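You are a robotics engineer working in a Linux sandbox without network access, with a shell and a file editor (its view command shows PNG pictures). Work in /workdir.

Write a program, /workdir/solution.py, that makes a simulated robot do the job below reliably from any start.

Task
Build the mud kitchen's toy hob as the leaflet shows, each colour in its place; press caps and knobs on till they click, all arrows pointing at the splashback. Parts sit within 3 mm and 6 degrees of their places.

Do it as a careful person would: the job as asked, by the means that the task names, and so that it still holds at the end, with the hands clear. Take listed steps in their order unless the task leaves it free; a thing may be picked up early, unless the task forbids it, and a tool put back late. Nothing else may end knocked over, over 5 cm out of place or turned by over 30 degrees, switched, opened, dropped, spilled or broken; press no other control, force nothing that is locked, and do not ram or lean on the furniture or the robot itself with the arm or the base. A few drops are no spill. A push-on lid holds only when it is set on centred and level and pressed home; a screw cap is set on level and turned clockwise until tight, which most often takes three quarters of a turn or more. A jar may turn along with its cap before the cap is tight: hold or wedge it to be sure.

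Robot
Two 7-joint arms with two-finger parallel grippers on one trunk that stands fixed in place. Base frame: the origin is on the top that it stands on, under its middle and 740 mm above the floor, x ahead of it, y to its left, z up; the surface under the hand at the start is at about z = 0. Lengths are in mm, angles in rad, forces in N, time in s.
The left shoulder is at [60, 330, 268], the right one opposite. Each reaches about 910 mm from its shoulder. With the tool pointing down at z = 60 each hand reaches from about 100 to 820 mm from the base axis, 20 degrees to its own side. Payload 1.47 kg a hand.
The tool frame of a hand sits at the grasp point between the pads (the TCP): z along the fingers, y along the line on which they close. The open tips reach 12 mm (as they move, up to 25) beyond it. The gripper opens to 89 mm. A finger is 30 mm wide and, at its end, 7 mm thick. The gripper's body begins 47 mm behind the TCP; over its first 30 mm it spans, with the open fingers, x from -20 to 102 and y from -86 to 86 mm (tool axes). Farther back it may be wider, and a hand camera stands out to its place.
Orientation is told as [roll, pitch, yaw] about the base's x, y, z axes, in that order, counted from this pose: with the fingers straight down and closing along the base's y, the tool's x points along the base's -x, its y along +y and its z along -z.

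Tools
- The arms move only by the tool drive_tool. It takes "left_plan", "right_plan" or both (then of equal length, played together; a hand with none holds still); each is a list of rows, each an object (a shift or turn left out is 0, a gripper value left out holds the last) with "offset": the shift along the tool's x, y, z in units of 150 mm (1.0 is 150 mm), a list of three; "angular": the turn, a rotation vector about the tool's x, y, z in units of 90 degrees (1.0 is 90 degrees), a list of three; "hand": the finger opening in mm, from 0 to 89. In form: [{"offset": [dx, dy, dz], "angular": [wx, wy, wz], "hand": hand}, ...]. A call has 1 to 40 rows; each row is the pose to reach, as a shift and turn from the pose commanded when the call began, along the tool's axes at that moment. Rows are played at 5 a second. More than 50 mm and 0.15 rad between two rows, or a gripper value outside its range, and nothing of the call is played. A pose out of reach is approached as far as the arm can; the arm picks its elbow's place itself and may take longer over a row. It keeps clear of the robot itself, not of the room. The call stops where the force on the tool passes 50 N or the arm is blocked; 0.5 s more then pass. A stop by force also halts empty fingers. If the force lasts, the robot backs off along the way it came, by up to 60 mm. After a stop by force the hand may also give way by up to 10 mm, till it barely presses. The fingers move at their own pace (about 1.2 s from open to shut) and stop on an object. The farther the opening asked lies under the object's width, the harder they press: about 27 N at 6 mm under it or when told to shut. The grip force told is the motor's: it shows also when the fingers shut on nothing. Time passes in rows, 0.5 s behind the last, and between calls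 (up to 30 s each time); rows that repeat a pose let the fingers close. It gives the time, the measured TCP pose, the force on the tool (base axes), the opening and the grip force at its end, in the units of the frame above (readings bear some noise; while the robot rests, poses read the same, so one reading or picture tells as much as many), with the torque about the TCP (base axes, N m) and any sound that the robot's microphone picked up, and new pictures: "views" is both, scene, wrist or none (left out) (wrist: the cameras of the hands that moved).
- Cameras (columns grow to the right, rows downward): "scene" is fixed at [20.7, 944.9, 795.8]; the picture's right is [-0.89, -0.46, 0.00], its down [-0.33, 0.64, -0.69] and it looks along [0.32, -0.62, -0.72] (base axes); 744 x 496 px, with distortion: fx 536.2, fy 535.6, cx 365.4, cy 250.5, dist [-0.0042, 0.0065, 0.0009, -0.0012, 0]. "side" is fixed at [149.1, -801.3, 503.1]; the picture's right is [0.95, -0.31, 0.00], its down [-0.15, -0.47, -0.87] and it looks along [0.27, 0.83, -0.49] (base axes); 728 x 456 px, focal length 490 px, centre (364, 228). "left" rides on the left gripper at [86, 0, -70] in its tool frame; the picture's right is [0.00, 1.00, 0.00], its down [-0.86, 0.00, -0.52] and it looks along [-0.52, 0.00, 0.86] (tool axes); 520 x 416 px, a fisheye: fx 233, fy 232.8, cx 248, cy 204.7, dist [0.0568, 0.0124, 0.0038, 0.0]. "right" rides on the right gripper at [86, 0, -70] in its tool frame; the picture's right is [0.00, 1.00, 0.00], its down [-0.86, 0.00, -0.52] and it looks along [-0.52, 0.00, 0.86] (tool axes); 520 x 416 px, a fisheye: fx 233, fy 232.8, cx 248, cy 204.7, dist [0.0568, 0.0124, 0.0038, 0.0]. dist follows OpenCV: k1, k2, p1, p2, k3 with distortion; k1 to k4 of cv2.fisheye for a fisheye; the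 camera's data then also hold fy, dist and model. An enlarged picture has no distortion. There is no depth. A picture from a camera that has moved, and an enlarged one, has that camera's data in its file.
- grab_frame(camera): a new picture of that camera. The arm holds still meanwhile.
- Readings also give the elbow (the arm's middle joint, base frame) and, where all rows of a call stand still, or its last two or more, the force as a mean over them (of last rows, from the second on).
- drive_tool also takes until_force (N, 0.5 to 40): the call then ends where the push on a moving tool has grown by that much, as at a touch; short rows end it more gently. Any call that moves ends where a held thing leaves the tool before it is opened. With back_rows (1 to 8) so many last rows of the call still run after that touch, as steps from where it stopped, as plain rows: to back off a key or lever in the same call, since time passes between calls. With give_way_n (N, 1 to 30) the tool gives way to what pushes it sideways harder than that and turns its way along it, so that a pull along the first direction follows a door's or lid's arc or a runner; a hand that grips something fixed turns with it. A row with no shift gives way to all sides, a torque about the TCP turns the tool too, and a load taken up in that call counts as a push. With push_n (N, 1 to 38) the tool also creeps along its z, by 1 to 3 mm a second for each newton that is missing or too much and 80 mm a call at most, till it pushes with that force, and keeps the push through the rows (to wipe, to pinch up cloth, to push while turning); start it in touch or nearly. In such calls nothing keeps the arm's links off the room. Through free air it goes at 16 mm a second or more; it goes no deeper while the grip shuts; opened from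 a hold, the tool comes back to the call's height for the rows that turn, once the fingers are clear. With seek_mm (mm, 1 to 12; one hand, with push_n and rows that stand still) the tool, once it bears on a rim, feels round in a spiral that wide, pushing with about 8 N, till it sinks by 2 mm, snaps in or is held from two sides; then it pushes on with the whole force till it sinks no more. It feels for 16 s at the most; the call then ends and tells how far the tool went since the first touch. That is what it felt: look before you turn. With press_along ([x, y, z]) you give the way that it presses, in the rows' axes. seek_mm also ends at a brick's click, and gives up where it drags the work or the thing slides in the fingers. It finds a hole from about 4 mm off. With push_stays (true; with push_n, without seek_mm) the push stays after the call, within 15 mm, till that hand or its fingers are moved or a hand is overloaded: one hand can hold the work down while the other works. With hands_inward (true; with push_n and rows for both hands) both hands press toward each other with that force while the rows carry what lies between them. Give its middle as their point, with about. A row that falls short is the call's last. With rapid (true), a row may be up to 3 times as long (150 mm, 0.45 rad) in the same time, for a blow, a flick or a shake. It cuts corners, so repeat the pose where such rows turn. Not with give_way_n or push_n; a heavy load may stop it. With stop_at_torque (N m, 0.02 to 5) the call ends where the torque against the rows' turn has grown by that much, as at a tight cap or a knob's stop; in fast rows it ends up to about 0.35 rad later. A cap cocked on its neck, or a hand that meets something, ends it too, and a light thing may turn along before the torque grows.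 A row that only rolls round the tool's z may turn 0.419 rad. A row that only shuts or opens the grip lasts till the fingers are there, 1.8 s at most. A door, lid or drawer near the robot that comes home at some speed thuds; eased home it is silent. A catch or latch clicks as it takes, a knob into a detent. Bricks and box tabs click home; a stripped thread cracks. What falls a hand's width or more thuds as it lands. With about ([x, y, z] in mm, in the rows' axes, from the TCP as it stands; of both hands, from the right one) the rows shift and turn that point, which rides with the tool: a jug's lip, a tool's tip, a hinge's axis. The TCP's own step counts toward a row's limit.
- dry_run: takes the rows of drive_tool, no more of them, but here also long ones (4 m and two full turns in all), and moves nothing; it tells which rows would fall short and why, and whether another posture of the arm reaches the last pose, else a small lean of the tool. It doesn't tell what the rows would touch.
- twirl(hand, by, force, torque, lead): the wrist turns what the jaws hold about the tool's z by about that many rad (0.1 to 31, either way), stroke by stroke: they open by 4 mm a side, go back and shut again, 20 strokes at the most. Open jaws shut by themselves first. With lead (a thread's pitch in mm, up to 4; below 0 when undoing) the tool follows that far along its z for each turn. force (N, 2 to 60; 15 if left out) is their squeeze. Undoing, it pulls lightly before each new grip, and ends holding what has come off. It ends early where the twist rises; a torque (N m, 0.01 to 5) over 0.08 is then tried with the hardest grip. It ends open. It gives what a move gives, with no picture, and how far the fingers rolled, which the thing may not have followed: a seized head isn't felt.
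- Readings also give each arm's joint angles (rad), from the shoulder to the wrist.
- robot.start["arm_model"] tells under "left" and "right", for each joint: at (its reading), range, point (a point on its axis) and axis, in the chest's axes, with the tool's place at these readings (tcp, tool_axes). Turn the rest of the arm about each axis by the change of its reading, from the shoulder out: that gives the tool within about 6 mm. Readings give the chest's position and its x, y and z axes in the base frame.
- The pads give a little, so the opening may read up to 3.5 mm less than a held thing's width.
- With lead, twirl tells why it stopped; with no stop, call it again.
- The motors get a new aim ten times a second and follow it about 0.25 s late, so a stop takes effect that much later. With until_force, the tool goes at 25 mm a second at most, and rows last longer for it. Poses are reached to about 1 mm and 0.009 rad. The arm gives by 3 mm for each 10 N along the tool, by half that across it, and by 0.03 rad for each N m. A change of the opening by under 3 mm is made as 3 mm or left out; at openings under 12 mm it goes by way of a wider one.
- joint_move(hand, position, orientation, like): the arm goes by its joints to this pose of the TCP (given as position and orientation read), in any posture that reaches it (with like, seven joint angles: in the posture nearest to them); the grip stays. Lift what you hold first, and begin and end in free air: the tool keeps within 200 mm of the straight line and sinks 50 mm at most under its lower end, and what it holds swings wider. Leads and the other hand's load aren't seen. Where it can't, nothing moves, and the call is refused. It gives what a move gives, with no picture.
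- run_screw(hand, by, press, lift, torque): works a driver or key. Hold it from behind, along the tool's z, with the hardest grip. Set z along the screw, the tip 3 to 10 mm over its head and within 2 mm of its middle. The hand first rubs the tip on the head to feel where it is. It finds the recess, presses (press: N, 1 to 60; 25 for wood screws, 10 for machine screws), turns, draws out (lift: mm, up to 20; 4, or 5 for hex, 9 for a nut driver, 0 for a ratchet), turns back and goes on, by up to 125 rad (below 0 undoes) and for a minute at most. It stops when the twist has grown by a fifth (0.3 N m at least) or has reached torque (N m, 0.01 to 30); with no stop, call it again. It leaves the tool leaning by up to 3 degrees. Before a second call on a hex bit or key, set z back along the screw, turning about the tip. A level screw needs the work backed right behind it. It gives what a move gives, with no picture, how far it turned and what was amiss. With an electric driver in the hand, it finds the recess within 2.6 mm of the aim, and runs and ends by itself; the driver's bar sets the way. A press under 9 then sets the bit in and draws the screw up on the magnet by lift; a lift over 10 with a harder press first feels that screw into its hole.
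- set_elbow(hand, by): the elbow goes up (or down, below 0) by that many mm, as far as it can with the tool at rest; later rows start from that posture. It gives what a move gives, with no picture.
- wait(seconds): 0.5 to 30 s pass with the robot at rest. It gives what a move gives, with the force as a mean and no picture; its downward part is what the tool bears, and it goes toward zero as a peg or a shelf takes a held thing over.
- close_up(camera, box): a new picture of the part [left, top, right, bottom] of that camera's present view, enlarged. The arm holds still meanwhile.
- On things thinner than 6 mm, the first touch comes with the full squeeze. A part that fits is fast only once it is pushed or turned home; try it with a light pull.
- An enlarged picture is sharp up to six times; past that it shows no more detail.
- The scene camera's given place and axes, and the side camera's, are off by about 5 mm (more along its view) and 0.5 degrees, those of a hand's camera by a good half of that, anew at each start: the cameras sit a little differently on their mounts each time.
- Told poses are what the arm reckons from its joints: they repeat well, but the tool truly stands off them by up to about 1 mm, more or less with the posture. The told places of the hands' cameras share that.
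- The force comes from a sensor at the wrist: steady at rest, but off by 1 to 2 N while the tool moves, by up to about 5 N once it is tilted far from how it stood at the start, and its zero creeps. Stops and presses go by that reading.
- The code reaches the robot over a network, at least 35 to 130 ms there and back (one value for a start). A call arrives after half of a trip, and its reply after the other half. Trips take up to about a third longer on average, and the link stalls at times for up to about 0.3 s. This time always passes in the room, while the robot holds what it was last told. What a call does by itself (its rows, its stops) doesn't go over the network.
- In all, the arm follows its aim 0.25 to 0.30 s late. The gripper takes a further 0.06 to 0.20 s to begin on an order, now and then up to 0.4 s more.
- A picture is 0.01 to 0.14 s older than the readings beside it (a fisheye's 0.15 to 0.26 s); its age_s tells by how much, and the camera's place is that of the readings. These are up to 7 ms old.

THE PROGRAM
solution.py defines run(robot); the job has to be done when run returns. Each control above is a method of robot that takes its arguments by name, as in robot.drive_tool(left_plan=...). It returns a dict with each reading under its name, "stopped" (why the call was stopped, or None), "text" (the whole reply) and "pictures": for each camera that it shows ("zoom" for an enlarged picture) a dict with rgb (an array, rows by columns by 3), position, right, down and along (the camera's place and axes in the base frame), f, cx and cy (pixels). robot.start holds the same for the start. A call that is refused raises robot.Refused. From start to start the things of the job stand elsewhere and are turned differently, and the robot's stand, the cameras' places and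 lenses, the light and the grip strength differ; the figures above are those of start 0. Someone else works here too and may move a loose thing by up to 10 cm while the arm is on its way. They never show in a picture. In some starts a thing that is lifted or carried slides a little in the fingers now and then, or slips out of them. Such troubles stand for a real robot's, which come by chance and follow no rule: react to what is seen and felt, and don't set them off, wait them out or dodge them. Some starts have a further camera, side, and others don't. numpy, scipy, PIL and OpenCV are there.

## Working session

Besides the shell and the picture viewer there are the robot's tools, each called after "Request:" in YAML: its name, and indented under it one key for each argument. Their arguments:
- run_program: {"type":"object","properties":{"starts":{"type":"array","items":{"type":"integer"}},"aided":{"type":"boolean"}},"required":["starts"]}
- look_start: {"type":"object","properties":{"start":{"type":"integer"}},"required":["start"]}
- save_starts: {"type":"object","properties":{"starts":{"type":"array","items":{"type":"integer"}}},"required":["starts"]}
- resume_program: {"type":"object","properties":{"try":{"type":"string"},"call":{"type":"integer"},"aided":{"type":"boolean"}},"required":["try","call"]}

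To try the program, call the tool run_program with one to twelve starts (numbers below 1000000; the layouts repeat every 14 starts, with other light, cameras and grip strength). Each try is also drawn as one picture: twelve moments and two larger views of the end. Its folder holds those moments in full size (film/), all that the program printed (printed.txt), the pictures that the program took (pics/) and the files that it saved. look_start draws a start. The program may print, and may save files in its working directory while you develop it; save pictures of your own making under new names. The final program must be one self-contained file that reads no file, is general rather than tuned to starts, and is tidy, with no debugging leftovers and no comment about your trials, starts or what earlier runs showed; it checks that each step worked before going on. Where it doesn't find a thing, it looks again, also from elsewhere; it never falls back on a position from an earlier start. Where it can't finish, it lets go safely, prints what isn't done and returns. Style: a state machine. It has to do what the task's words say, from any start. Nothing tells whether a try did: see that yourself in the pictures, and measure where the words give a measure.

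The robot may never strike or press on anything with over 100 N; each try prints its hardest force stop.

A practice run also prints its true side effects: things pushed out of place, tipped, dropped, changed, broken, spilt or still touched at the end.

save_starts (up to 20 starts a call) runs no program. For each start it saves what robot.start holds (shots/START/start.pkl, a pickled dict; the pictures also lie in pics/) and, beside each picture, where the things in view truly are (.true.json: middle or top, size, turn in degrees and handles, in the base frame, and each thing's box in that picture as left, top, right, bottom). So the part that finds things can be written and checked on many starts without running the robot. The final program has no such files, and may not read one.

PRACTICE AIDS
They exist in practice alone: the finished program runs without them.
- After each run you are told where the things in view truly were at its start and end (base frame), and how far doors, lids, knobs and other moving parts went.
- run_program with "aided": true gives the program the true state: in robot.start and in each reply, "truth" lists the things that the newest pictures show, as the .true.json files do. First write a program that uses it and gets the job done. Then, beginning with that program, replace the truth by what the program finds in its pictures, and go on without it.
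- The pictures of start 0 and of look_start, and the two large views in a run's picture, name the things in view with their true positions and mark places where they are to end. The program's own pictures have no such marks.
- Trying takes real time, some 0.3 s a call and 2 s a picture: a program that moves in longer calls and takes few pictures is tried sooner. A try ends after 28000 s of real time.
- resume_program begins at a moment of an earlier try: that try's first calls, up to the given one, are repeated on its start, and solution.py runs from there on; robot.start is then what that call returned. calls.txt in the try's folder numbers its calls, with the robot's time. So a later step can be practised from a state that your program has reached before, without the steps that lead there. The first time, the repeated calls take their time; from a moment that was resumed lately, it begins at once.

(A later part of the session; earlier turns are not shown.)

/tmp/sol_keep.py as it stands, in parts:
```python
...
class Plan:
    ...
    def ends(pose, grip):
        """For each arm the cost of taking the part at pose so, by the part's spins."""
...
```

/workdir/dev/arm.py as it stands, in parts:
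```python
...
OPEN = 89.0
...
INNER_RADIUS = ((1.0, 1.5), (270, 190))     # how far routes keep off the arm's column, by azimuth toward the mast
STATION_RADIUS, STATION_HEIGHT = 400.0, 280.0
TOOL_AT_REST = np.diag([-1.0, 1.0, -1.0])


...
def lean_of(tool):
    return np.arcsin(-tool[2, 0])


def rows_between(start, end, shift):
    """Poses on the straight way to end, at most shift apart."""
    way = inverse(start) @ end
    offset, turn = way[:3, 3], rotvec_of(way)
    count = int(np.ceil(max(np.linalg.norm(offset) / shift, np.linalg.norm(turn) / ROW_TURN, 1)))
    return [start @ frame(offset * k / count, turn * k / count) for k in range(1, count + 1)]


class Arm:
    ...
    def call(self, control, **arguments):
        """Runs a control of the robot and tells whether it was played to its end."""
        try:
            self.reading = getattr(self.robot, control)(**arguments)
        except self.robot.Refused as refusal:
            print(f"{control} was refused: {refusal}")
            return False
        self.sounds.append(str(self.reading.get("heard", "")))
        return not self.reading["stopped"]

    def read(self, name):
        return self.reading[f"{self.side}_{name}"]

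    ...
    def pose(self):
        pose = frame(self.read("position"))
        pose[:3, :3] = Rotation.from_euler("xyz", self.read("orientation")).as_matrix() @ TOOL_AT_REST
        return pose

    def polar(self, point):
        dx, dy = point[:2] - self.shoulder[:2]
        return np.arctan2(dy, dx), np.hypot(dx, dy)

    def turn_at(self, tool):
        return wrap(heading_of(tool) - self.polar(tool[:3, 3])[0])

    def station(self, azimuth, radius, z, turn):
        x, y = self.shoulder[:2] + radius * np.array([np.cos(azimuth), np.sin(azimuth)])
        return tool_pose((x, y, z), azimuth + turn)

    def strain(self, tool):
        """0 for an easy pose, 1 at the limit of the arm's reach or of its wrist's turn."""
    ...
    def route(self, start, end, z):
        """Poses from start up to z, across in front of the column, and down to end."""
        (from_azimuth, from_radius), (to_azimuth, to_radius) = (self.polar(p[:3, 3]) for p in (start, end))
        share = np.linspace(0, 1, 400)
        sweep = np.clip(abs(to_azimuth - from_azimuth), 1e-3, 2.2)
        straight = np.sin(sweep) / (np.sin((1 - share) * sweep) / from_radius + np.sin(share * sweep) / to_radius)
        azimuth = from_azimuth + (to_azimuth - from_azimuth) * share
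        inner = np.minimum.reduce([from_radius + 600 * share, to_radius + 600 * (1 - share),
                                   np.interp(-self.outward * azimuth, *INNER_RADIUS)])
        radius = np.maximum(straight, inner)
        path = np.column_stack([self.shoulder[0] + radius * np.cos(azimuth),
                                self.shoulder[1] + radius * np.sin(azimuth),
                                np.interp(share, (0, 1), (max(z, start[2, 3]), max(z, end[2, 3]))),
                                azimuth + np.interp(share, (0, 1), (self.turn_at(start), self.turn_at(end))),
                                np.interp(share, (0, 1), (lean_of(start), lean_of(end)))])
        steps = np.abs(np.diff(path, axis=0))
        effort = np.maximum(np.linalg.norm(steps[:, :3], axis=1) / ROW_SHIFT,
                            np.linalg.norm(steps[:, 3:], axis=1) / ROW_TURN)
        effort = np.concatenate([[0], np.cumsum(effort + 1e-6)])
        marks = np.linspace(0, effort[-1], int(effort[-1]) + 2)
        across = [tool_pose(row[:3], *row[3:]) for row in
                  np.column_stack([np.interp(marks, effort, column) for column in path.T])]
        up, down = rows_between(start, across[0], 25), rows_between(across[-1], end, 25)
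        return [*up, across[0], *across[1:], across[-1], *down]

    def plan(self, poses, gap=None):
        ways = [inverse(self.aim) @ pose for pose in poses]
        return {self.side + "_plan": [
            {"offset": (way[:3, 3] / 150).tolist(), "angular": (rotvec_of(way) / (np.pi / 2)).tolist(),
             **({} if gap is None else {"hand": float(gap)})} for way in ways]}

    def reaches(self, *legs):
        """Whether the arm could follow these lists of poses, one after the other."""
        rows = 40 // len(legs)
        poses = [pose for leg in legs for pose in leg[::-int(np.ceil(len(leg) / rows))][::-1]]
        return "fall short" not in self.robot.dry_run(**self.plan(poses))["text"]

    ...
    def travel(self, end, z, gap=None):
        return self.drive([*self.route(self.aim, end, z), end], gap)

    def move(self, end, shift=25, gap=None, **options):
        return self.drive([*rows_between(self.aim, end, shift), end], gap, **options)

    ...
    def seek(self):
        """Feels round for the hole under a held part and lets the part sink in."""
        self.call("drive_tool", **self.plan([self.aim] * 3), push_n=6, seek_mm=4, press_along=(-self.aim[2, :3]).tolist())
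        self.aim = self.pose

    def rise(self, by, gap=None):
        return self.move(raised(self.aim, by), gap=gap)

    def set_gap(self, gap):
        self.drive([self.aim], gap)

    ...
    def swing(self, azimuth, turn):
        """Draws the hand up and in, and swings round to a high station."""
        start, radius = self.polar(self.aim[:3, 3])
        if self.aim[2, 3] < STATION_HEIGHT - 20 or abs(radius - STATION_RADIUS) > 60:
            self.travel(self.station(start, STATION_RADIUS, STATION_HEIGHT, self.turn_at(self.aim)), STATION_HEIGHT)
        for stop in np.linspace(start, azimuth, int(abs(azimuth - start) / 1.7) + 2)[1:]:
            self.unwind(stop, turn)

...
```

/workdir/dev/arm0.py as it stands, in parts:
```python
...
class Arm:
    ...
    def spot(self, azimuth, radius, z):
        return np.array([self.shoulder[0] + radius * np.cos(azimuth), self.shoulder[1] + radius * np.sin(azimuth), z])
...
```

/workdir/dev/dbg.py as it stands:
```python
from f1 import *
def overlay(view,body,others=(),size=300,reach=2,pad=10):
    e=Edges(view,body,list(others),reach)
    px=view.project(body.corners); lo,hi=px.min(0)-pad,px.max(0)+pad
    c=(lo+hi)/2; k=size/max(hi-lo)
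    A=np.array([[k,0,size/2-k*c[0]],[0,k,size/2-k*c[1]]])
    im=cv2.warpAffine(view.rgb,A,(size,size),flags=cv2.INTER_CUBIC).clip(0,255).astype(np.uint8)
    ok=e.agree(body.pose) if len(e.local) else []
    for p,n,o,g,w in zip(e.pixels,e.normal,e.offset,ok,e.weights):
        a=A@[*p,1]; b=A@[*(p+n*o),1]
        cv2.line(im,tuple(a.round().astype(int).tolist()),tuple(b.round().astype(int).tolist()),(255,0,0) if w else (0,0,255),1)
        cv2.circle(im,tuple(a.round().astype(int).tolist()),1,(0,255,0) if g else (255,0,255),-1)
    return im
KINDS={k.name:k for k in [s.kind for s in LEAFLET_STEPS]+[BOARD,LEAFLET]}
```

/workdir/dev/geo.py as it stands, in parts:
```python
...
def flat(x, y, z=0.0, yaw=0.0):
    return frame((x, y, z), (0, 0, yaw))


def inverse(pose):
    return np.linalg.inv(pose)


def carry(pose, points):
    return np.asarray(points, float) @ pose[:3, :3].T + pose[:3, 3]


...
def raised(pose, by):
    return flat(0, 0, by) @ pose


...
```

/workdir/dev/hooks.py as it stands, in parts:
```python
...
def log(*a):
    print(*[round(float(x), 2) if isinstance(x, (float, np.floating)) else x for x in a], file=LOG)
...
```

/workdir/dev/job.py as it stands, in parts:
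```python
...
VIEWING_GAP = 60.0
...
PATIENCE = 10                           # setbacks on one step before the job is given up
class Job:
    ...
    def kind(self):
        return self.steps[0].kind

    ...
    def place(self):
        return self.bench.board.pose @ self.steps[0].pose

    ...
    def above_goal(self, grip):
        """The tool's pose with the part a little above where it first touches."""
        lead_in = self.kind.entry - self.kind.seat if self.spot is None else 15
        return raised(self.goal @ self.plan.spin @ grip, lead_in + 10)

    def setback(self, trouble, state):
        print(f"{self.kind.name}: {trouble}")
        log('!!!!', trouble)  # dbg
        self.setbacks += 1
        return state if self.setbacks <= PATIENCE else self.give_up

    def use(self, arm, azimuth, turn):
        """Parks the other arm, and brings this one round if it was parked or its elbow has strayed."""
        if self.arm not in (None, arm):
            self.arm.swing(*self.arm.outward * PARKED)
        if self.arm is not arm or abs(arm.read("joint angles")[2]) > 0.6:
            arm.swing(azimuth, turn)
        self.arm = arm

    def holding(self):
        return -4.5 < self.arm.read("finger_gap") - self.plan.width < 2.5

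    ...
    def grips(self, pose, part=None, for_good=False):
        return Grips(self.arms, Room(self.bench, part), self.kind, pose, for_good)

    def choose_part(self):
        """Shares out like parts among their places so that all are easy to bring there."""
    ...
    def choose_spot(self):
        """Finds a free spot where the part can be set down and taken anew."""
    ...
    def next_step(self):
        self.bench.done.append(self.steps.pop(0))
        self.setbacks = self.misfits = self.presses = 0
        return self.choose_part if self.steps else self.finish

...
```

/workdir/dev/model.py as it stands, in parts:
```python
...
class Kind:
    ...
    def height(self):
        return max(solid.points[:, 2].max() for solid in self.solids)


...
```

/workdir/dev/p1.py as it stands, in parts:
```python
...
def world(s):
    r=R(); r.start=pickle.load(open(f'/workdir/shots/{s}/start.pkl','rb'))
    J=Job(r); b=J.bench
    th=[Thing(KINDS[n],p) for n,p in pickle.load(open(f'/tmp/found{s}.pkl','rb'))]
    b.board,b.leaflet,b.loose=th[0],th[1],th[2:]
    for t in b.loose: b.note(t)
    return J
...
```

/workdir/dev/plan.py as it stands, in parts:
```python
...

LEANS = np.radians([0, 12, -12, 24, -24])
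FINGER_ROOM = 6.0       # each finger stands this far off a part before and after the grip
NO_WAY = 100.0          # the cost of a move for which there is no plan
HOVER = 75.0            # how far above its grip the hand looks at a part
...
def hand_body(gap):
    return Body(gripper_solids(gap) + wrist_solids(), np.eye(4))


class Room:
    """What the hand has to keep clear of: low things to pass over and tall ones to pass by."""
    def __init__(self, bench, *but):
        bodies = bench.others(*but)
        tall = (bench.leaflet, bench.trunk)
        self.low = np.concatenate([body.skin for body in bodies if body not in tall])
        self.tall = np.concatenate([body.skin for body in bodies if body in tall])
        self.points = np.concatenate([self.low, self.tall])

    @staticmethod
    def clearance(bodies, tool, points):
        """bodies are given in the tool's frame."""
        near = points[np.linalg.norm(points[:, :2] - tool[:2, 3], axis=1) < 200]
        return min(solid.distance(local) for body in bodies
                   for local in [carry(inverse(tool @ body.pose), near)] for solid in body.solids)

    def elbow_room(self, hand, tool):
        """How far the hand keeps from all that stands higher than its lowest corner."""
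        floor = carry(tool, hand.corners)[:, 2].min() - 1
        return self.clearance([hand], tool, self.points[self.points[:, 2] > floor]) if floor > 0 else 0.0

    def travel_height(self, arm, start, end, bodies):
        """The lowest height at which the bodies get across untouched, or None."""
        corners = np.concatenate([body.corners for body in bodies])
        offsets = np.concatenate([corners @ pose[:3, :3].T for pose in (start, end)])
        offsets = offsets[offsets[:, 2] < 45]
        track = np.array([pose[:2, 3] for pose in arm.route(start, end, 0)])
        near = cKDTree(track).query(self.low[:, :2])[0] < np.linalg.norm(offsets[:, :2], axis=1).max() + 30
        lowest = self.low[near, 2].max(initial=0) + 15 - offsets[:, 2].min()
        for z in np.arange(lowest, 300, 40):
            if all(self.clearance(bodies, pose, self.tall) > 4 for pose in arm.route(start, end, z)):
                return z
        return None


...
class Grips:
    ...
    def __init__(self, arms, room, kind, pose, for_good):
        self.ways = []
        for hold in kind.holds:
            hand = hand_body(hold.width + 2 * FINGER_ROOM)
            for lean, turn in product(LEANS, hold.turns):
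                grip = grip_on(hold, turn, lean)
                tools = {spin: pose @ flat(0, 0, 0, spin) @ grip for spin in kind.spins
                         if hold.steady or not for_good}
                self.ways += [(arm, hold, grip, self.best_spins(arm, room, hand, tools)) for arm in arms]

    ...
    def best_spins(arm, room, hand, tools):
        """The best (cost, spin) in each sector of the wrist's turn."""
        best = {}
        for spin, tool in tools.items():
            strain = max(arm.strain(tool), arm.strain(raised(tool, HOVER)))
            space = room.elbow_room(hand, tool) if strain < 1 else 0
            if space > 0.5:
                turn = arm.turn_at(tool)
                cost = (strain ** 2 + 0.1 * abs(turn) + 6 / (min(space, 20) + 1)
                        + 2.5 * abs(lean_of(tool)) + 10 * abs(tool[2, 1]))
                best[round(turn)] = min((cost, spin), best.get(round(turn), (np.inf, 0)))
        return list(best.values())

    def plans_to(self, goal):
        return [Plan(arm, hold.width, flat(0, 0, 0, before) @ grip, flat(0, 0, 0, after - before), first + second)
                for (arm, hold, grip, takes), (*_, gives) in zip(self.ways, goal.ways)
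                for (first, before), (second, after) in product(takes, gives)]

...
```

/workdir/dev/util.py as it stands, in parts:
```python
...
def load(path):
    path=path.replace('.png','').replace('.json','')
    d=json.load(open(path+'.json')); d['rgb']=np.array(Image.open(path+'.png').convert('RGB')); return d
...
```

```bash
cd /workdir && cat dev/p1.py dev/hooks.py dev/build.py sum.sh sl.sh; ls runs shots /tmp/found* 
```

```text
from dbg import *
import job
from job import *
import pickle,time,find
np.set_printoptions(legacy="1.25")
job.log=find.log=lambda *a:None; job.pp=find.pp=lambda p:''
class R: pass
def world(s):
    r=R(); r.start=pickle.load(open(f'/workdir/shots/{s}/start.pkl','rb'))
    J=Job(r); b=J.bench
    th=[Thing(KINDS[n],p) for n,p in pickle.load(open(f'/tmp/found{s}.pkl','rb'))]
    b.board,b.leaflet,b.loose=th[0],th[1],th[2:]
    for t in b.loose: b.note(t)
    return J
if __name__=='__main__':
  for s in map(int,sys.argv[1:]):
    J=world(s); t0=time.time(); out=[]; B=J.bench
    while J.steps:
        J.choose_part(); part=J.part
        P=sorted(J.grips(part.pose,part).plans_to(J.grips(J.goal,part,True)),key=lambda p:p.cost); z=None
        for k,p in enumerate(P[:30]):
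            J.plan=p; z=J.carrying_height(part.pose@p.grip,J.above_goal(p.grip),inverse(p.grip))
            if z: break
        if not z or p.cost>2.5 or k: out.append('%s:%s'%(J.kind.name[-8:],'NONE%s'%part.place[:2].round() if not z else '%s%d/%.1f/%d%s'%(p.arm.side[0],round(np.degrees(lean_of(p.grip))),p.cost,z,'*'*k)))
        B.loose.remove(part); J.next_step()
    print(s,'%.0fs'%(time.time()-t0),' '.join(out))
import sys, pickle, time
np.set_printoptions(precision=2, suppress=True, linewidth=200, legacy="1.25")
LOG = open('log.txt', 'w', buffering=1)
def log(*a):
    print(*[round(float(x), 2) if isinstance(x, (float, np.floating)) else x for x in a], file=LOG)
def pp(p): return '(%.1f %.1f %.1f|%.1f %.1f %.1f)' % (*p[:3, 3], *np.degrees(Rotation.from_matrix(p[:3, :3]).as_euler('xyz')))
class Spy:
    def __init__(self, robot): self.robot, self.start, self.n, self.t0 = robot, robot.start, 0, time.time()
    def __getattr__(self, name):
        f = getattr(self.robot, name)
        if name == 'Refused': return f
        def call(**k):
            r = f(**k); self.n += 1
            if name in ('grab_frame', 'close_up'): return r
            side = k.get('hand') or ('left' if 'left_plan' in k else 'right')
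            if name == 'dry_run': log('   #%d dry' % self.n, r['text'][:150]); return r
            extra = {a: b for a, b in r.items() if not a.startswith(('left', 'right', 'chest')) and a not in ('text', 'pictures', 'time', 'stopped', 'truth')}
            opts = {a: b for a, b in k.items() if a in ('until_force', 'push_n', 'seek_mm', 'give_way_n')}
            log('   #%d t%.0f/%.0f %s %s n%d' % (self.n, r['time'], time.time() - self.t0, name[:5], side[0], len(k.get(side + '_plan', ()))), opts or '', r[side + '_position'], 'F', r[side + '_contact_force'], 'g', r[side + '_finger_gap'], r[side + '_finger_force'],
                'J', np.array(r[side + '_joint angles'])[[2, 4, 6]], (r['stopped'] or '')[:75], extra or '')
            for l in r['text'].split('\n'):
                if 'short' in l or 'sound' in l or 'seek' in l: log('      ', l[:300])
            return r
        return call
_run = run
def run(robot):
    _run(Spy(robot))

FITS = []
_fit = fit
def fit(body, views, others, sigmas, reaches, axes=None):
    before = body.pose
    rating = _fit(body, views, others, sigmas, reaches, axes)
    who = sys._getframe(1).f_code.co_name
    if who == 'refit': who = sys._getframe(2).f_code.co_name
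    if who != 'size_up':
        name = lambda b: getattr(getattr(b, 'kind', None), 'name', None)
        FITS.append(dict(who=who, kind=name(body), before=before, pose=body.pose, rating=rating, sigmas=sigmas, axes=axes, reaches=reaches,
                         views=[(v.number, v.pose, v.hand[0].pose, v.gap) for v in views], others=[(name(b), b.pose) for b in others if name(b)]))
        pickle.dump(FITS, open('fits.pkl', 'wb'))
    return rating
_view_of = Arm.view_of
def view_of(self, picture):
    v = _view_of(self, picture); self.robot.pics = v.number = getattr(self.robot, '__dict__').get('pics', 0) + 1; v.gap = self.read('finger_gap')
    return v
Arm.view_of = view_of
import sys
final='final' in sys.argv
mods=[a for a in sys.argv[1:] if a!='final'] or ['geo','track','model','find','arm','plan','job']
out=[]
for m in mods:
    t=open(f'/workdir/dev/{m}.py').read()
    out.append('\n'.join(l for l in t.split('\n') if not l.endswith('# dev') and not (final and l.endswith('# dbg'))).strip('\n'))
if not final: out.append(open('/workdir/dev/hooks.py').read())
open('/workdir/solution.py','w').write('\n\n\n'.join(out)+'\n')
#!/bin/bash
# summary of runs: sum.sh NNN
for d in /workdir/runs/$1_*; do L=$d/log.txt
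python3 - $L <<'P'
import sys,re,numpy as np
L=open(sys.argv[1]).read().split('\n'); name=''; out=[]; q={}
for i,l in enumerate(L):
    w=l.split()
    if l.startswith('#####'): name=l[6:l.index('(')].strip()
    if l.startswith('!!!!'): out.append(f'{i+1}:{name}: {l[5:]}')
    if 'seek_mm' in l: out.append(f"{i+1}:{name} seek {re.search(r'touch.: (.[^]]*.)',l).group(1) if 'touch' in l else l[-80:]}")
    if l.startswith('pressed'): q.setdefault('press',[]).append(w[1][0]+re.findall(r'(-?[\d.]+) *\]',l)[0].split('.')[0])
    if l.startswith(('look','board','check','in hand')):
        k=w[0]; r=float(w[2] if k=='in' else w[1]); q.setdefault(k,[]).append(r)
        v=[float(x) for x in re.findall(r'-?\d+\.\d',l[l.rindex('('):])]
        if k=='in' and (max(map(abs,v[:3]))>2.5 or max(map(abs,v[3:]))>2.5): out.append(f'{i+1}:{name} slid {l[8:]}')
        if k=='check' and (max(map(abs,v[:3]))>2.2 or max(map(abs,v[3:5]))>2.5 or name=='knob' and abs(v[5])>2): out.append(f'{i+1}:{name} {l}')
    if l.startswith('plan') and int(w[-1])>3: out.append(f'{i+1}:{name} {l}')
    if 'short' in l and 'dry' not in l: out.append(f'{i+1}:{name} {l.strip()[:90]}')
t=[l for l in L if re.match(r' +#\d+ t',l)][-1].split()[1]
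print(sys.argv[1].split('/')[-2],t,'min ratings',{k:min(v) for k,v in q.items() if k!='press'},'press',*q.get('press',[]))
print('  '+'\n  '.join(out[:25]))
P
done
#!/bin/bash
# short log lines
sed -E "s/ J \[[^]]*\] / /; s/stopped in row [0-9]+ \([a-z]+ hand\): the (.{12})[^{]*/STOP \1 /; s/'stopped in row.*//; s/ t[0-9]+\/[0-9]+ / /; s/^ +//" | grep -v "^==" | cut -c1-${1:-150}
/tmp/found0.pkl
/tmp/found1.pkl
/tmp/found10.pkl
/tmp/found11.pkl
/tmp/found12.pkl
/tmp/found13.pkl
/tmp/found2.pkl
/tmp/found3.pkl
/tmp/found4.pkl
/tmp/found5.pkl
/tmp/found6.pkl
/tmp/found7.pkl
/tmp/found8.pkl
/tmp/found9.pkl

runs:
002_start0
004_start0
005_start0
006_start0
007_start0
008_start140
008_start141
008_start142
008_start143
008_start144
008_start145
008_start146
009_start147
009_start148
009_start149
009_start150
009_start151
009_start152
009_start153
010_start0
011_start0
012_start0
013_start201
014_start201
015_start201
016_start197
016_start202
016_start215

shots:
0
1
10
1003
1004
1005
11
12
13
14
15
16
2
28
29
3
4
5
5006
5007
5008
6
7
77777
8
88888
9
99999
```

```bash
cd /workdir && python3 - <<'E'
import re
def sub(f,a,b,n=1):
    t=open(f).read(); assert t.count(a)>=1,(f,a); open(f,'w').write(t.replace(a,b) if n==0 else t.replace(a,b,n))
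A='dev/arm.py'
sub(A,'''def rows_between(''','''def backed(tool, by):
    """The tool drawn back along its fingers till it is so much higher."""
    return tool @ flat(0, 0, by / tool[2, 2])


def rows_between(''')
sub(A,'''STATION_RADIUS, STATION_HEIGHT = 400.0, 280.0
''','''STATION_RADIUS, STATION_HEIGHT = 400.0, 280.0
SWING_RANGE = np.radians((-62, 110))        # azimuths of the stations, toward the arm's own side
''')
sub(A,'''        """Poses from start up to z, across in front of the column, and down to end."""
        (from_azimuth, from_radius), (to_azimuth, to_radius) = (self.polar(p[:3, 3]) for p in (start, end))
''','''        """Poses from start back up to z, across in front of the column, and down along the fingers to end."""
        tops = [backed(pose, max(z - pose[2, 3], 0)) for pose in (start, end)]
        (from_azimuth, from_radius), (to_azimuth, to_radius) = (self.polar(top[:3, 3]) for top in tops)
''')
sub(A,'''        path = np.column_stack([self.shoulder[0] + radius * np.cos(azimuth),
                                self.shoulder[1] + radius * np.sin(azimuth),
                                np.interp(share, (0, 1), (max(z, start[2, 3]), max(z, end[2, 3]))),
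                                azimuth + np.interp(share, (0, 1), (self.turn_at(start), self.turn_at(end))),
                                np.interp(share, (0, 1), (lean_of(start), lean_of(end)))])
''','''        height, turn, lean = np.linspace(*((top[2, 3], self.turn_at(top), lean_of(top)) for top in tops), len(share)).T
        path = np.column_stack([self.shoulder[0] + radius * np.cos(azimuth),
                                self.shoulder[1] + radius * np.sin(azimuth), height, azimuth + turn, lean])
''')
sub(A,'''        start, radius = self.polar(self.aim[:3, 3])
        if self.aim[2, 3]''','''        start, radius = self.polar(self.aim[:3, 3])
        start, azimuth = self.outward * np.clip(self.outward * np.array([start, azimuth]), *SWING_RANGE)
        if self.aim[2, 3]''')
sub(A,'''        except self.robot.Refused as refusal:
            print(f"{control} was refused: {refusal}")
            return False''','''        except self.robot.Refused as refusal:
            log('refused', control, refusal)  # dbg
            return False''')
P='dev/plan.py'
sub(P,'''LEANS = np.radians([0, 12, -12, 24, -24])
''','''LEANS = np.radians([0, 12, -12, 24, -24])
FAR_LEANS = np.radians([36, -36, -48])      # only to fetch a part out of a corner
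''')
sub(P,'''    def elbow_room(self, hand, tool):
        """How far the hand keeps from all that stands higher than its lowest corner."""
        floor = carry(tool, hand.corners)[:, 2].min() - 1
        return self.clearance([hand], tool, self.points[self.points[:, 2] > floor]) if floor > 0 else 0.0
''','''    def elbow_room(self, hand, tool):
        """How far the hand keeps from all that stands higher than its lowest corner."""
        floor = carry(tool, hand.corners)[:, 2].min() - 1
        return self.clearance([hand], tool, self.points[self.points[:, 2] > floor]) if floor > 0 else 0.0

    def passes(self, bodies, route):
        """Whether the bodies keep clear on a route, or no nearer to anything than they are at its ends."""
        corners = np.concatenate([body.corners for body in bodies])
        spaces = [self.clearance(bodies, tool, self.points[self.points[:, 2] > carry(tool, corners)[:, 2].min() - 1])
                  for tool in route]
        return min(spaces) > min(4, spaces[0] - 0.5, spaces[-1] - 0.5)
''')
sub(P,'''        for z in np.arange(lowest, 300, 40):
            if all(self.clearance(bodies, pose, self.tall) > 4 for pose in arm.route(start, end, z)):
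                return z
        return None
''','''        return next((z for z in np.arange(lowest, 300, 40)
                     if self.passes(bodies, [start, *arm.route(start, end, z)])), None)
''')
sub(P,'''        self.tall = np.concatenate([body.skin for body in bodies if body in tall])
        self.points = np.concatenate([self.low, self.tall])
''','''        self.points = np.concatenate([body.skin for body in bodies])
''')
sub(P,'''            for lean, turn in product(LEANS, hold.turns):''','''            for lean, turn in product((*LEANS, *FAR_LEANS), hold.turns):''')
sub(P,'''                         if hold.steady or not for_good}''','''                         if hold.steady and lean in LEANS or not for_good}''')
sub(P,'''arm.strain(raised(tool, HOVER))''','''arm.strain(backed(tool, HOVER))''')
E
cp runs/016_start197/found20.pkl /tmp/found1.pkl; cp runs/016_start202/found20.pkl /tmp/found6.pkl
grep -n "touch\|seek" runs/016_start202/log.txt | ./sl.sh 170 | head -60
```

```text
90:touch (0.7 -0.2 -0.5|0.1 0.3 0.2)
91:touch (0.7 -0.2 -0.5|0.1 0.3 0.2)
128:touch (0.4 0.2 0.3|-0.2 0.1 0.1)
129:touch (0.4 0.2 0.3|-0.2 0.1 0.1)
165:touch (-0.3 0.2 0.1|0.3 -0.1 -0.1)
166:touch (-0.3 0.2 0.1|0.3 -0.1 -0.1)
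202:touch (0.1 -0.6 0.3|-0.0 0.0 -0.0)
203:touch (0.1 -0.6 0.3|-0.0 0.0 -0.0)
237:touch (-0.1 -0.1 1.6|-0.1 0.0 0.0)
238:touch (-0.1 -0.1 1.6|-0.1 0.0 0.0)
285:touch (0.0 -0.3 6.5|-0.1 0.1 0.0)
286:   #196 drive r n3 {'push_n': 6, 'seek_mm': 4} [439.1, -165.9, 74.9] F [0.9, -0.9, 0.2] g 37.6 25.7 stopped in row 3 (right hand): it sank and bears again, or is held
287:touch (1.4 -0.3 1.4|0.2 0.2 0.5)
334:touch (0.5 0.1 1.9|-0.4 -0.1 0.1)
335:touch (0.5 0.1 1.9|-0.4 -0.1 0.1)
382:touch (0.6 0.0 2.0|-0.1 -0.2 -0.1)
383:touch (0.6 0.0 2.0|-0.1 -0.2 -0.1)
417:touch (-0.1 -0.6 -0.2|0.1 0.1 0.1)
418:touch (-0.1 -0.6 -0.2|0.1 0.1 0.1)
455:touch (0.0 -0.3 0.1|-0.0 -0.0 -0.2)
456:touch (0.0 -0.3 0.1|-0.0 -0.0 -0.2)
490:touch (-0.1 -0.2 7.0|0.1 -0.2 -0.1)
491:   #317 drive r n3 {'push_n': 6, 'seek_mm': 4} [511.0, -242.6, 84.2] F [-0.5, 1.2, 1.0] g 12.2 27.3 stopped in row 3 (right hand): it sank and bears again, or is held
492:touch (-3.1 0.0 -1.3|0.5 1.9 -0.1)
531:touch (-0.3 0.3 0.3|-0.1 0.0 -0.1)
532:touch (-0.3 0.3 0.3|-0.1 0.0 -0.1)
623:touch (-0.0 0.2 0.4|-0.1 -0.0 0.0)
624:touch (-0.0 0.2 0.4|-0.1 -0.0 0.0)
660:touch (0.2 0.6 -0.6|-0.0 0.3 -0.2)
661:touch (0.2 0.6 -0.6|-0.0 0.3 -0.2)
695:touch (-0.1 0.3 0.8|-0.0 0.1 -0.0)
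696:touch (-0.1 0.3 0.8|-0.0 0.1 -0.0)
730:touch (0.2 -0.3 0.4|-0.1 0.1 -0.2)
731:touch (0.2 -0.3 0.4|-0.1 0.1 -0.2)
765:touch (0.1 -0.1 1.9|-0.0 -0.0 0.2)
766:touch (0.1 -0.1 1.9|-0.0 -0.0 0.2)
813:touch (-0.1 -0.6 1.3|-0.0 -0.1 -0.1)
814:touch (-0.1 -0.6 1.3|-0.0 -0.1 -0.1)
861:touch (-0.1 0.4 10.4|0.0 -0.2 0.0)
862:   #559 drive r n3 {'push_n': 6, 'seek_mm': 4} [275.4, -285.8, 97.5] F [-0.7, 0.5, 0.9] g 12.2 27.8 stopped in row 3 (right hand): it sank and bears again, or is held
863:touch (1.0 -2.0 0.9|-0.7 -0.7 -0.0)
910:touch (0.0 -0.3 1.7|-0.1 -0.2 -0.0)
911:touch (0.0 -0.3 1.7|-0.1 -0.2 -0.0)
```

```bash
cd /workdir && cat > dev/ed.py <<'E'
def sub(f,a,b,n=1):
    f='/workdir/dev/'+f+'.py'
    t=open(f).read(); assert t.count(a)>=1,(f,a); open(f,'w').write(t.replace(a,b) if n==0 else t.replace(a,b,n))
E
cd dev && python3 - <<'E'
from ed import sub
sub('plan','''        """Whether the bodies keep clear on a route, or no nearer to anything than they are at its ends."""
''','''        """Whether the bodies keep clear on a route. Near its ends they may be as close to things as they are there."""
''')
sub('plan','''        return min(spaces) > min(4, spaces[0] - 0.5, spaces[-1] - 0.5)
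''','''        return all(space > min(4, *(spaces[end] - 0.5 + np.linalg.norm((tool - route[end])[:3, 3]) / 20
                                    for end in (0, -1))) for space, tool in zip(spaces, route))
''')
sub('plan','''    def travel_height(self, arm, start, end, bodies):
        """The lowest height at which the bodies get across untouched, or None."""''','''    def travel_height(self, arm, start, end, bodies, stay_up=False):
        """The lowest height at which the bodies get across untouched, to end or to stay over it, or None."""''')
sub('plan','''        return next((z for z in np.arange(lowest, 300, 40)
                     if self.passes(bodies, [start, *arm.route(start, end, z)])), None)
''','''        for z in np.arange(lowest, 300, 40):
            if self.passes(bodies, [start, *arm.route(start, over(end, z) if stay_up else end, z)]):
                return z
        return None
''')
sub('geo','''def level(pose, z):''','''def over(pose, z):
    """The pose raised to z, if it is lower."""
    return raised(pose, max(z - pose[2, 3], 0))


def level(pose, z):''')
sub('job','''travel_height(self.plan.arm, start, end, bodies)''','''travel_height(self.plan.arm, start, end, bodies, stay_up=True)''')
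sub('job','''        arm, take, give = plan.arm, self.part.pose @ plan.grip, self.above_goal(plan.grip)
        carrying = self.carrying_height(take, give, inverse(plan.grip))
        if carrying is None:
            return None
        self.use(arm, arm.polar(take[:3, 3])[0], arm.turn_at(take))
        hover = raised(take, HOVER)
        empty = Room(self.bench).travel_height(arm, arm.aim, hover, [hand_body(OPEN)])
        if empty is not None and arm.reaches([*arm.route(arm.aim, hover, empty), take],
                                             [*arm.route(take, give, carrying), self.goal @ plan.spin @ plan.grip]):
            return empty
        return None
''','''        arm, take, give = plan.arm, self.part.pose @ plan.grip, self.above_goal(plan.grip)
        hover, lifted = backed(take, HOVER), raised(take, self.lift_height())
        carrying = self.carrying_height(lifted, give, inverse(plan.grip))
        if carrying is None:
            return None
        self.use(arm, arm.polar(hover[:3, 3])[0], arm.turn_at(hover))
        empty = Room(self.bench).travel_height(arm, arm.aim, hover, [hand_body(plan.viewing_gap)])
        if empty is not None and arm.reaches(
                [*arm.route(arm.aim, hover, empty), take],
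                [lifted, *arm.route(lifted, over(give, carrying), carrying), self.goal @ plan.spin @ plan.grip]):
            return empty
        return None
''')
sub('job','''    def carrying_height(self''','''    def lift_height(self):
        """How far the part has to come straight up to be free of its holder, or of a peg or slot."""
        foot = self.part.place[2]
        return max(20, self.kind.entry + 10 - foot if foot > 15 else 0)

    def carrying_height(self''')
sub('job','''            self.plan = min(options, key=lambda plan: plan.cost + 0.4 * (plan.arm is not self.arm))
''','''            change_of_arms = 1.5 if self.ruled_out else 0.4
            self.plan = min(options, key=lambda plan: plan.cost + change_of_arms * (plan.arm is not self.arm))
''')
sub('job','''self.arm.travel(raised(take, HOVER), z, max(self.plan.opening, VIEWING_GAP))''','''self.arm.travel(backed(take, HOVER), z, self.plan.viewing_gap)''')
sub('job','''self.arm.rise(40, max(self.plan.opening, VIEWING_GAP))''','''self.arm.rise(40, self.plan.viewing_gap)''')
sub('job','''        arm.set_gap(VIEWING_GAP)''','''        arm.set_gap(self.plan.viewing_gap)''')
sub('job','''VIEWING_GAP = 60.0
''','')
sub('plan','''    def resembles(''','''    @property
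    def viewing_gap(self):
        """An opening at which the camera sees the part between the fingers."""
        return max(self.opening, 60.0)

    def resembles(''')
sub('job','''        return self.setback("no one grip brings it to its place", self.choose_spot)
''','''        return self.choose_spot
''')
sub('job','''        """Finds a free spot where the part can be set down and taken anew."""''','''        """Finds a free spot where a part that no one grip brings to its place can be set down and taken anew."""''')
sub('job','''                 if all(np.linalg.norm(spot - pose[:2, 3]) > 50 for pose in (part.pose, self.goal))]''','''                 if all(np.linalg.norm(spot - pose[:2, 3]) > 50 for pose in (part.pose, *self.spots_tried))]''')
sub('job','''        if min(costs, default=NO_WAY) >= NO_WAY:
            return self.setback("no spot to set it down", self.survey)
        self.spot, self.ruled_out = poses[np.argmin(costs)], []
''','''        if min(costs, default=NO_WAY) >= NO_WAY or len(self.spots_tried) >= 4:
            self.spots_tried = []
            return self.setback("no way to bring it to its place", self.survey, weight=4)
        self.spot, self.ruled_out = poses[np.argmin(costs)], []
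        self.spots_tried.append(self.spot)
''')
sub('job','''        self.origin = None ''','''        self.spots_tried = []       # to set it down and take it anew
        self.origin = None ''')
sub('job','''    def setback(self, trouble, state):''','''    def setback(self, trouble, state, weight=1):''')
sub('job','''        self.setbacks += 1
''','''        self.setbacks += weight
''')
sub('job','''            self.setbacks += PATIENCE // 2
            return self.setback("not found", self.survey)''','''            return self.setback("not found", self.survey, weight=6)''')
sub('job','''        self.setbacks = self.misfits = self.presses = 0
        return self.choose_part if''','''        self.setbacks = self.misfits = self.presses = 0
        self.spots_tried = []
        return self.choose_part if''')
sub('job','''            self.arm.rise(40)
            self.arm.set_gap(OPEN)''','''            self.arm.move(backed(self.arm.aim, 40))
            self.arm.set_gap(OPEN)''')
sub('job','''        arm.move(raised(take, 45), 8, plan.opening)''','''        arm.move(backed(take, 45), 8, plan.opening)''')
sub('job','''        arm.move(raised(take, HOVER), 12)''','''        arm.move(backed(take, HOVER), 12)''')
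sub('job','''self.arm.travel(raised(tool, max(z - tool[2, 3], 0)), z)''','''self.arm.travel(over(tool, z), z)''')
sub('job','''self.arm.move(raised(self.arm.aim, 15), 5)''','''self.arm.move(raised(self.arm.aim, self.lift_height()), 5)''')
sub('job','''            arm.rise(max(300 - arm.aim[2, 3], 0), OPEN)''','''            arm.move(over(arm.aim, 300), gap=OPEN)''')
sub('job','''        for turn in (0, 0.008, -0.016, 0):
            arm.move(raised(arm.aim, home[2, 3] - 4 - arm.aim[2, 3]), 2, until_force=5)
            if height() > 2.5 and self.holding():
                arm.seek()
''','''        for attempt, turn in enumerate((0, 0, 0.008, -0.016, 0)):
            arm.move(raised(arm.aim, home[2, 3] - 4 - arm.aim[2, 3]), 2, until_force=8 if attempt else 5)
            if attempt and height() > 2.5 and self.holding():
                arm.seek()
''')
sub('job','''        left = self.doubts + [f"a {step.kind.name} isn't on" for step in self.steps]
''','''        missing = Counter(step.kind.name for step in self.steps)
        left = self.doubts + [f"{count} x {name} not on" for name, count in missing.items()]
''')
sub('geo','''from dataclasses''','''from collections import Counter
from dataclasses''')
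sub('p1','''J.carrying_height(part.pose@p.grip,''','''J.carrying_height(raised(part.pose@p.grip,J.lift_height()),''')
E
cd /workdir; python3 dev/build.py; (python3 dev/p1.py 0 1 3 5 6 & python3 dev/p1.py 8 10 11 12 13; wait) 2>&1 | tail -20; python3 - <<'E'
import pickle
for s in (2,4,7,9): print(s,len(pickle.load(open(f'/tmp/found{s}.pkl','rb'))))
E
```

```text
0 61s d collar:r12/3.1/116 e collar:l24/3.2/117 knob:r-12/2.5/138
1 54s cap:r24/3.9/107 w collar:r12/3.1/133 n collar:NONE[ 140. -275.] knob:r24/3.2/147
3 59s lashback:r12/3.0/155 d collar:r12/2.9/116 e collar:l24/3.1/117 w collar:l24/3.4/117
5 53s lue ring:l24/2.8/110 lashback:r-12/2.6/155 w collar:l12/2.5/116 knob:NONE[156. 385.]
6 53s lue ring:r-12/4.5/109 cap:r24/2.7/112
8 57s cap:l24/2.8/112 lashback:l-12/2.8/155 w collar:l12/2.7/116
10 60s cap:l24/2.8/112 d collar:l12/2.8/116 w collar:l24/3.6/117
11 57s 
12 52s cap:l24/2.8/112 lashback:r-12/2.7/155 w collar:l24/3.3/117
13 55s cap:l24/3.1/112 lashback:l-12/3.2/155 d collar:l24/3.3/117 knob:l12/3.6/138
2 17
4 17
7 12
9 18
```

```bash
cd /workdir && python3 - <<'E'
t=open('dev/p1.py').read()
t=t[:t.index("if __name__")]+'''def best(J):
    part=J.part
    P=sorted(J.grips(part.pose,part).plans_to(J.grips(J.goal,part,J.spot is None)),key=lambda p:p.cost); bad=[]
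    for p in P:
        if any(map(p.resembles,bad)): continue
        J.plan=p; z=J.carrying_height(raised(part.pose@p.grip,J.lift_height()),J.above_goal(p.grip),inverse(p.grip))
        hover=backed(part.pose@p.grip,HOVER); a=p.arm
        st=a.station(a.outward*np.clip(a.outward*a.polar(hover[:3,3])[0],*SWING_RANGE),400,280,a.turn_at(hover))
        if z and Room(J.bench).travel_height(a,st,hover,[hand_body(p.viewing_gap)]): return p,z,len(bad)
        bad.append(p)
        if len(bad)>40: break
    return None,None,len(bad)
def show(p,z,k): return '%s%d/%.1f/%d%s'%(p.arm.side[0],round(np.degrees(lean_of(p.grip))),p.cost,z,'*'*k) if p else 'NONE%d'%k
if __name__=='__main__':
  for s in map(int,sys.argv[1:]):
    J=world(s); t0=time.time(); out=[]; B=J.bench
    while J.steps:
        J.choose_part(); part=J.part
        p,z,k=best(J)
        if not p or p.cost>3.5 or k: out.append('%s:%s'%(J.kind.name[-8:],show(p,z,k)))
        if not p:
            out.append(str(part.place[:2].round())); t1=time.time(); J.choose_spot(); out.append('spot %s %.0fs'%(J.spot is not None and J.spot[:2,3].round(),time.time()-t1))
            if J.spot is not None:
                p,z,k=best(J); out.append(show(p,z,k))
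                if p: part.pose=J.spot@p.spin; J.spot=None; out.append(show(*best(J)))
        B.loose.remove(part); J.next_step()
    print(s,'%.0fs'%(time.time()-t0),' '.join(out))
'''
open('dev/p1.py','w').write(t)
E
(python3 dev/p1.py 1 3 6 0 & python3 dev/p1.py 5 13 10; wait) 2>&1 | tail -20
```

```text
1 78s cap:r24/3.9/107 n collar:NONE0 [ 140. -275.] spot [ 380. -413.] 20s r36/6.9/135 r0/0.8/113
3 60s 
6 52s lue ring:r-12/4.5/109
0 60s 
5 152s knob:NONE0 [156. 385.] spot [290. 448.] 93s l24/3.0/119 l12/1.7/129
13 53s knob:l12/3.6/138
10 62s w collar:l24/3.6/117
```

Request:
run_program:
  starts: [281,285]

```text
start 281: the program ran to its end; ended at 1197 s after 575 calls; force stops 0; side effects: none; picture: runs/017_start281/film.png
truly, at the start (base frame, mm): toy hob board middle [343.0, -144.0, 33.0], turned 91.0 degrees; red burner ring middle [564.0, -315.0, 7.0], turned -145.0 degrees; blue burner ring middle [539.0, -26.0, 7.0], turned 11.0 degrees; yellow burner ring middle [528.0, 114.0, 7.0], turned -89.0 degrees; green burner ring middle [587.0, -440.0, 7.0], turned -47.0 degrees; black pan support middle [431.0, 225.0, 24.0], turned -91.0 degrees; black pan support middle [443.0, -501.0, 24.0], turned -88.0 degrees; white knob panel middle [471.0, 333.0, 6.0], turned 4.0 degrees; red knob collar middle [235.0, -444.0, 4.0], turned -160.0 degrees; blue knob collar middle [273.0, 264.0, 4.0], turned -167.0 degrees; yellow knob collar middle [85.0, -51.0, 4.0], turned 20.0 degrees; green knob collar middle [140.0, -276.0, 4.0], turned 1.0 degrees; teal splashback middle [445.0, -625.0, 41.0], turned -11.0 degrees; black burner cap middle [269.0, 105.0, 7.0], turned -126.0 degrees; black burner cap middle [74.0, -248.0, 7.0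], turned -71.0 degrees; black burner cap middle [402.0, -387.0, 7.0], turned -71.0 degrees
truly, at the end (base frame, mm): toy hob board middle [343.0, -144.0, 33.0], turned 91.0 degrees; red burner ring middle [376.0, -221.0, 41.0], turned -129.0 degrees; blue burner ring middle [284.0, -223.0, 41.0], turned -21.0 degrees; yellow burner ring middle [281.0, -67.0, 41.0], turned -105.0 degrees; green burner ring middle [373.0, -65.0, 41.0], turned -1.0 degrees; black pan support middle [327.0, -66.0, 49.0], turned -89.0 degrees; black pan support middle [330.0, -222.0, 49.0], turned 91.0 degrees; white knob panel middle [456.0, -143.0, 40.0], turned -89.0 degrees; red knob collar middle [458.0, -250.0, 50.0], turned -130.0 degrees; blue knob collar middle [457.0, -178.0, 50.0], turned 128.0 degrees; yellow knob collar middle [455.0, -107.0, 50.0], turned 39.0 degrees; green knob collar middle [140.0, -276.0, 4.0], turned 1.0 degrees; teal splashback middle [214.0, -146.0, 55.0], turned 91.0 degrees; black burner cap middle [281.0, -67.0, 56.0], turned -141.0 degrees; black burner cap middle [283.0, -223.0, 54.0], turned 135.0 degrees; black burner cap middle [375.0, -222.0, 54.0], turned 12.0 degrees
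cap: it doesn't come up
cap: the board isn't where it was seen
green collar: no way to bring it to its place
green collar: no way to bring it to its place
green collar: no way to bring it to its place
Not done: 1 x green collar not on; 4 x knob not on.

start 285: the program ran to its end; ended at 1034 s after 605 calls; force stops 0; side effects: none; picture: runs/017_start285/film.png
truly, at the start (base frame, mm): toy hob board middle [356.0, 208.0, 33.0], turned -91.0 degrees; red burner ring middle [475.0, -20.0, 7.0], turned 93.0 degrees; blue burner ring middle [146.0, 235.0, 7.0], turned -99.0 degrees; yellow burner ring middle [409.0, 440.0, 7.0], turned -78.0 degrees; green burner ring middle [134.0, 85.0, 7.0], turned 97.0 degrees; black pan support middle [413.0, 580.0, 24.0], turned -88.0 degrees; black pan support middle [496.0, -154.0, 24.0], turned -73.0 degrees; white knob panel middle [220.0, 721.0, 6.0], turned 7.0 degrees; red knob collar middle [136.0, -21.0, 4.0], turned -91.0 degrees; blue knob collar middle [100.0, 621.0, 4.0], turned 180.0 degrees; yellow knob collar middle [43.0, 471.0, 4.0], turned -112.0 degrees; green knob collar middle [181.0, -191.0, 4.0], turned 53.0 degrees; teal splashback middle [379.0, -292.0, 41.0], turned -6.0 degrees; black burner cap middle [229.0, 446.0, 7.0], turned 54.0 degrees; black burner cap middle [248.0, -24.0, 7.0], turned -41.0 degrees; black burner cap middle [403.0, -9.0, 7.0], turned -24.0 degrees
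truly, at the end (base frame, mm): toy hob board middle [356.0, 208.0, 33.0], turned -91.0 degrees; red burner ring middle [327.0, 286.0, 41.0], turned 124.0 degrees; blue burner ring middle [418.0, 285.0, 41.0], turned -27.0 degrees; yellow burner ring middle [417.0, 129.0, 41.0], turned -122.0 degrees; green burner ring middle [324.0, 130.0, 41.0], turned 142.0 degrees; black pan support middle [373.0, 285.0, 49.0], turned 89.0 degrees; black pan support middle [371.0, 130.0, 49.0], turned -91.0 degrees; white knob panel middle [244.0, 210.0, 40.0], turned -91.0 degrees; red knob collar middle [246.0, 318.0, 50.0], turned -62.0 degrees; blue knob collar middle [244.0, 247.0, 50.0], turned 95.0 degrees; yellow knob collar middle [243.0, 174.0, 50.0], turned 127.0 degrees; green knob collar middle [242.0, 102.0, 50.0], turned 2.0 degrees; teal splashback middle [485.0, 205.0, 55.0], turned 89.0 degrees; black burner cap middle [327.0, 286.0, 54.0], turned 10.0 degrees; black burner cap middle [324.0, 130.0, 54.0], turned -24.0 degrees; black burner cap middle [416.0, 129.0, 54.0], turned -2.0 degrees
The hob is built.
```

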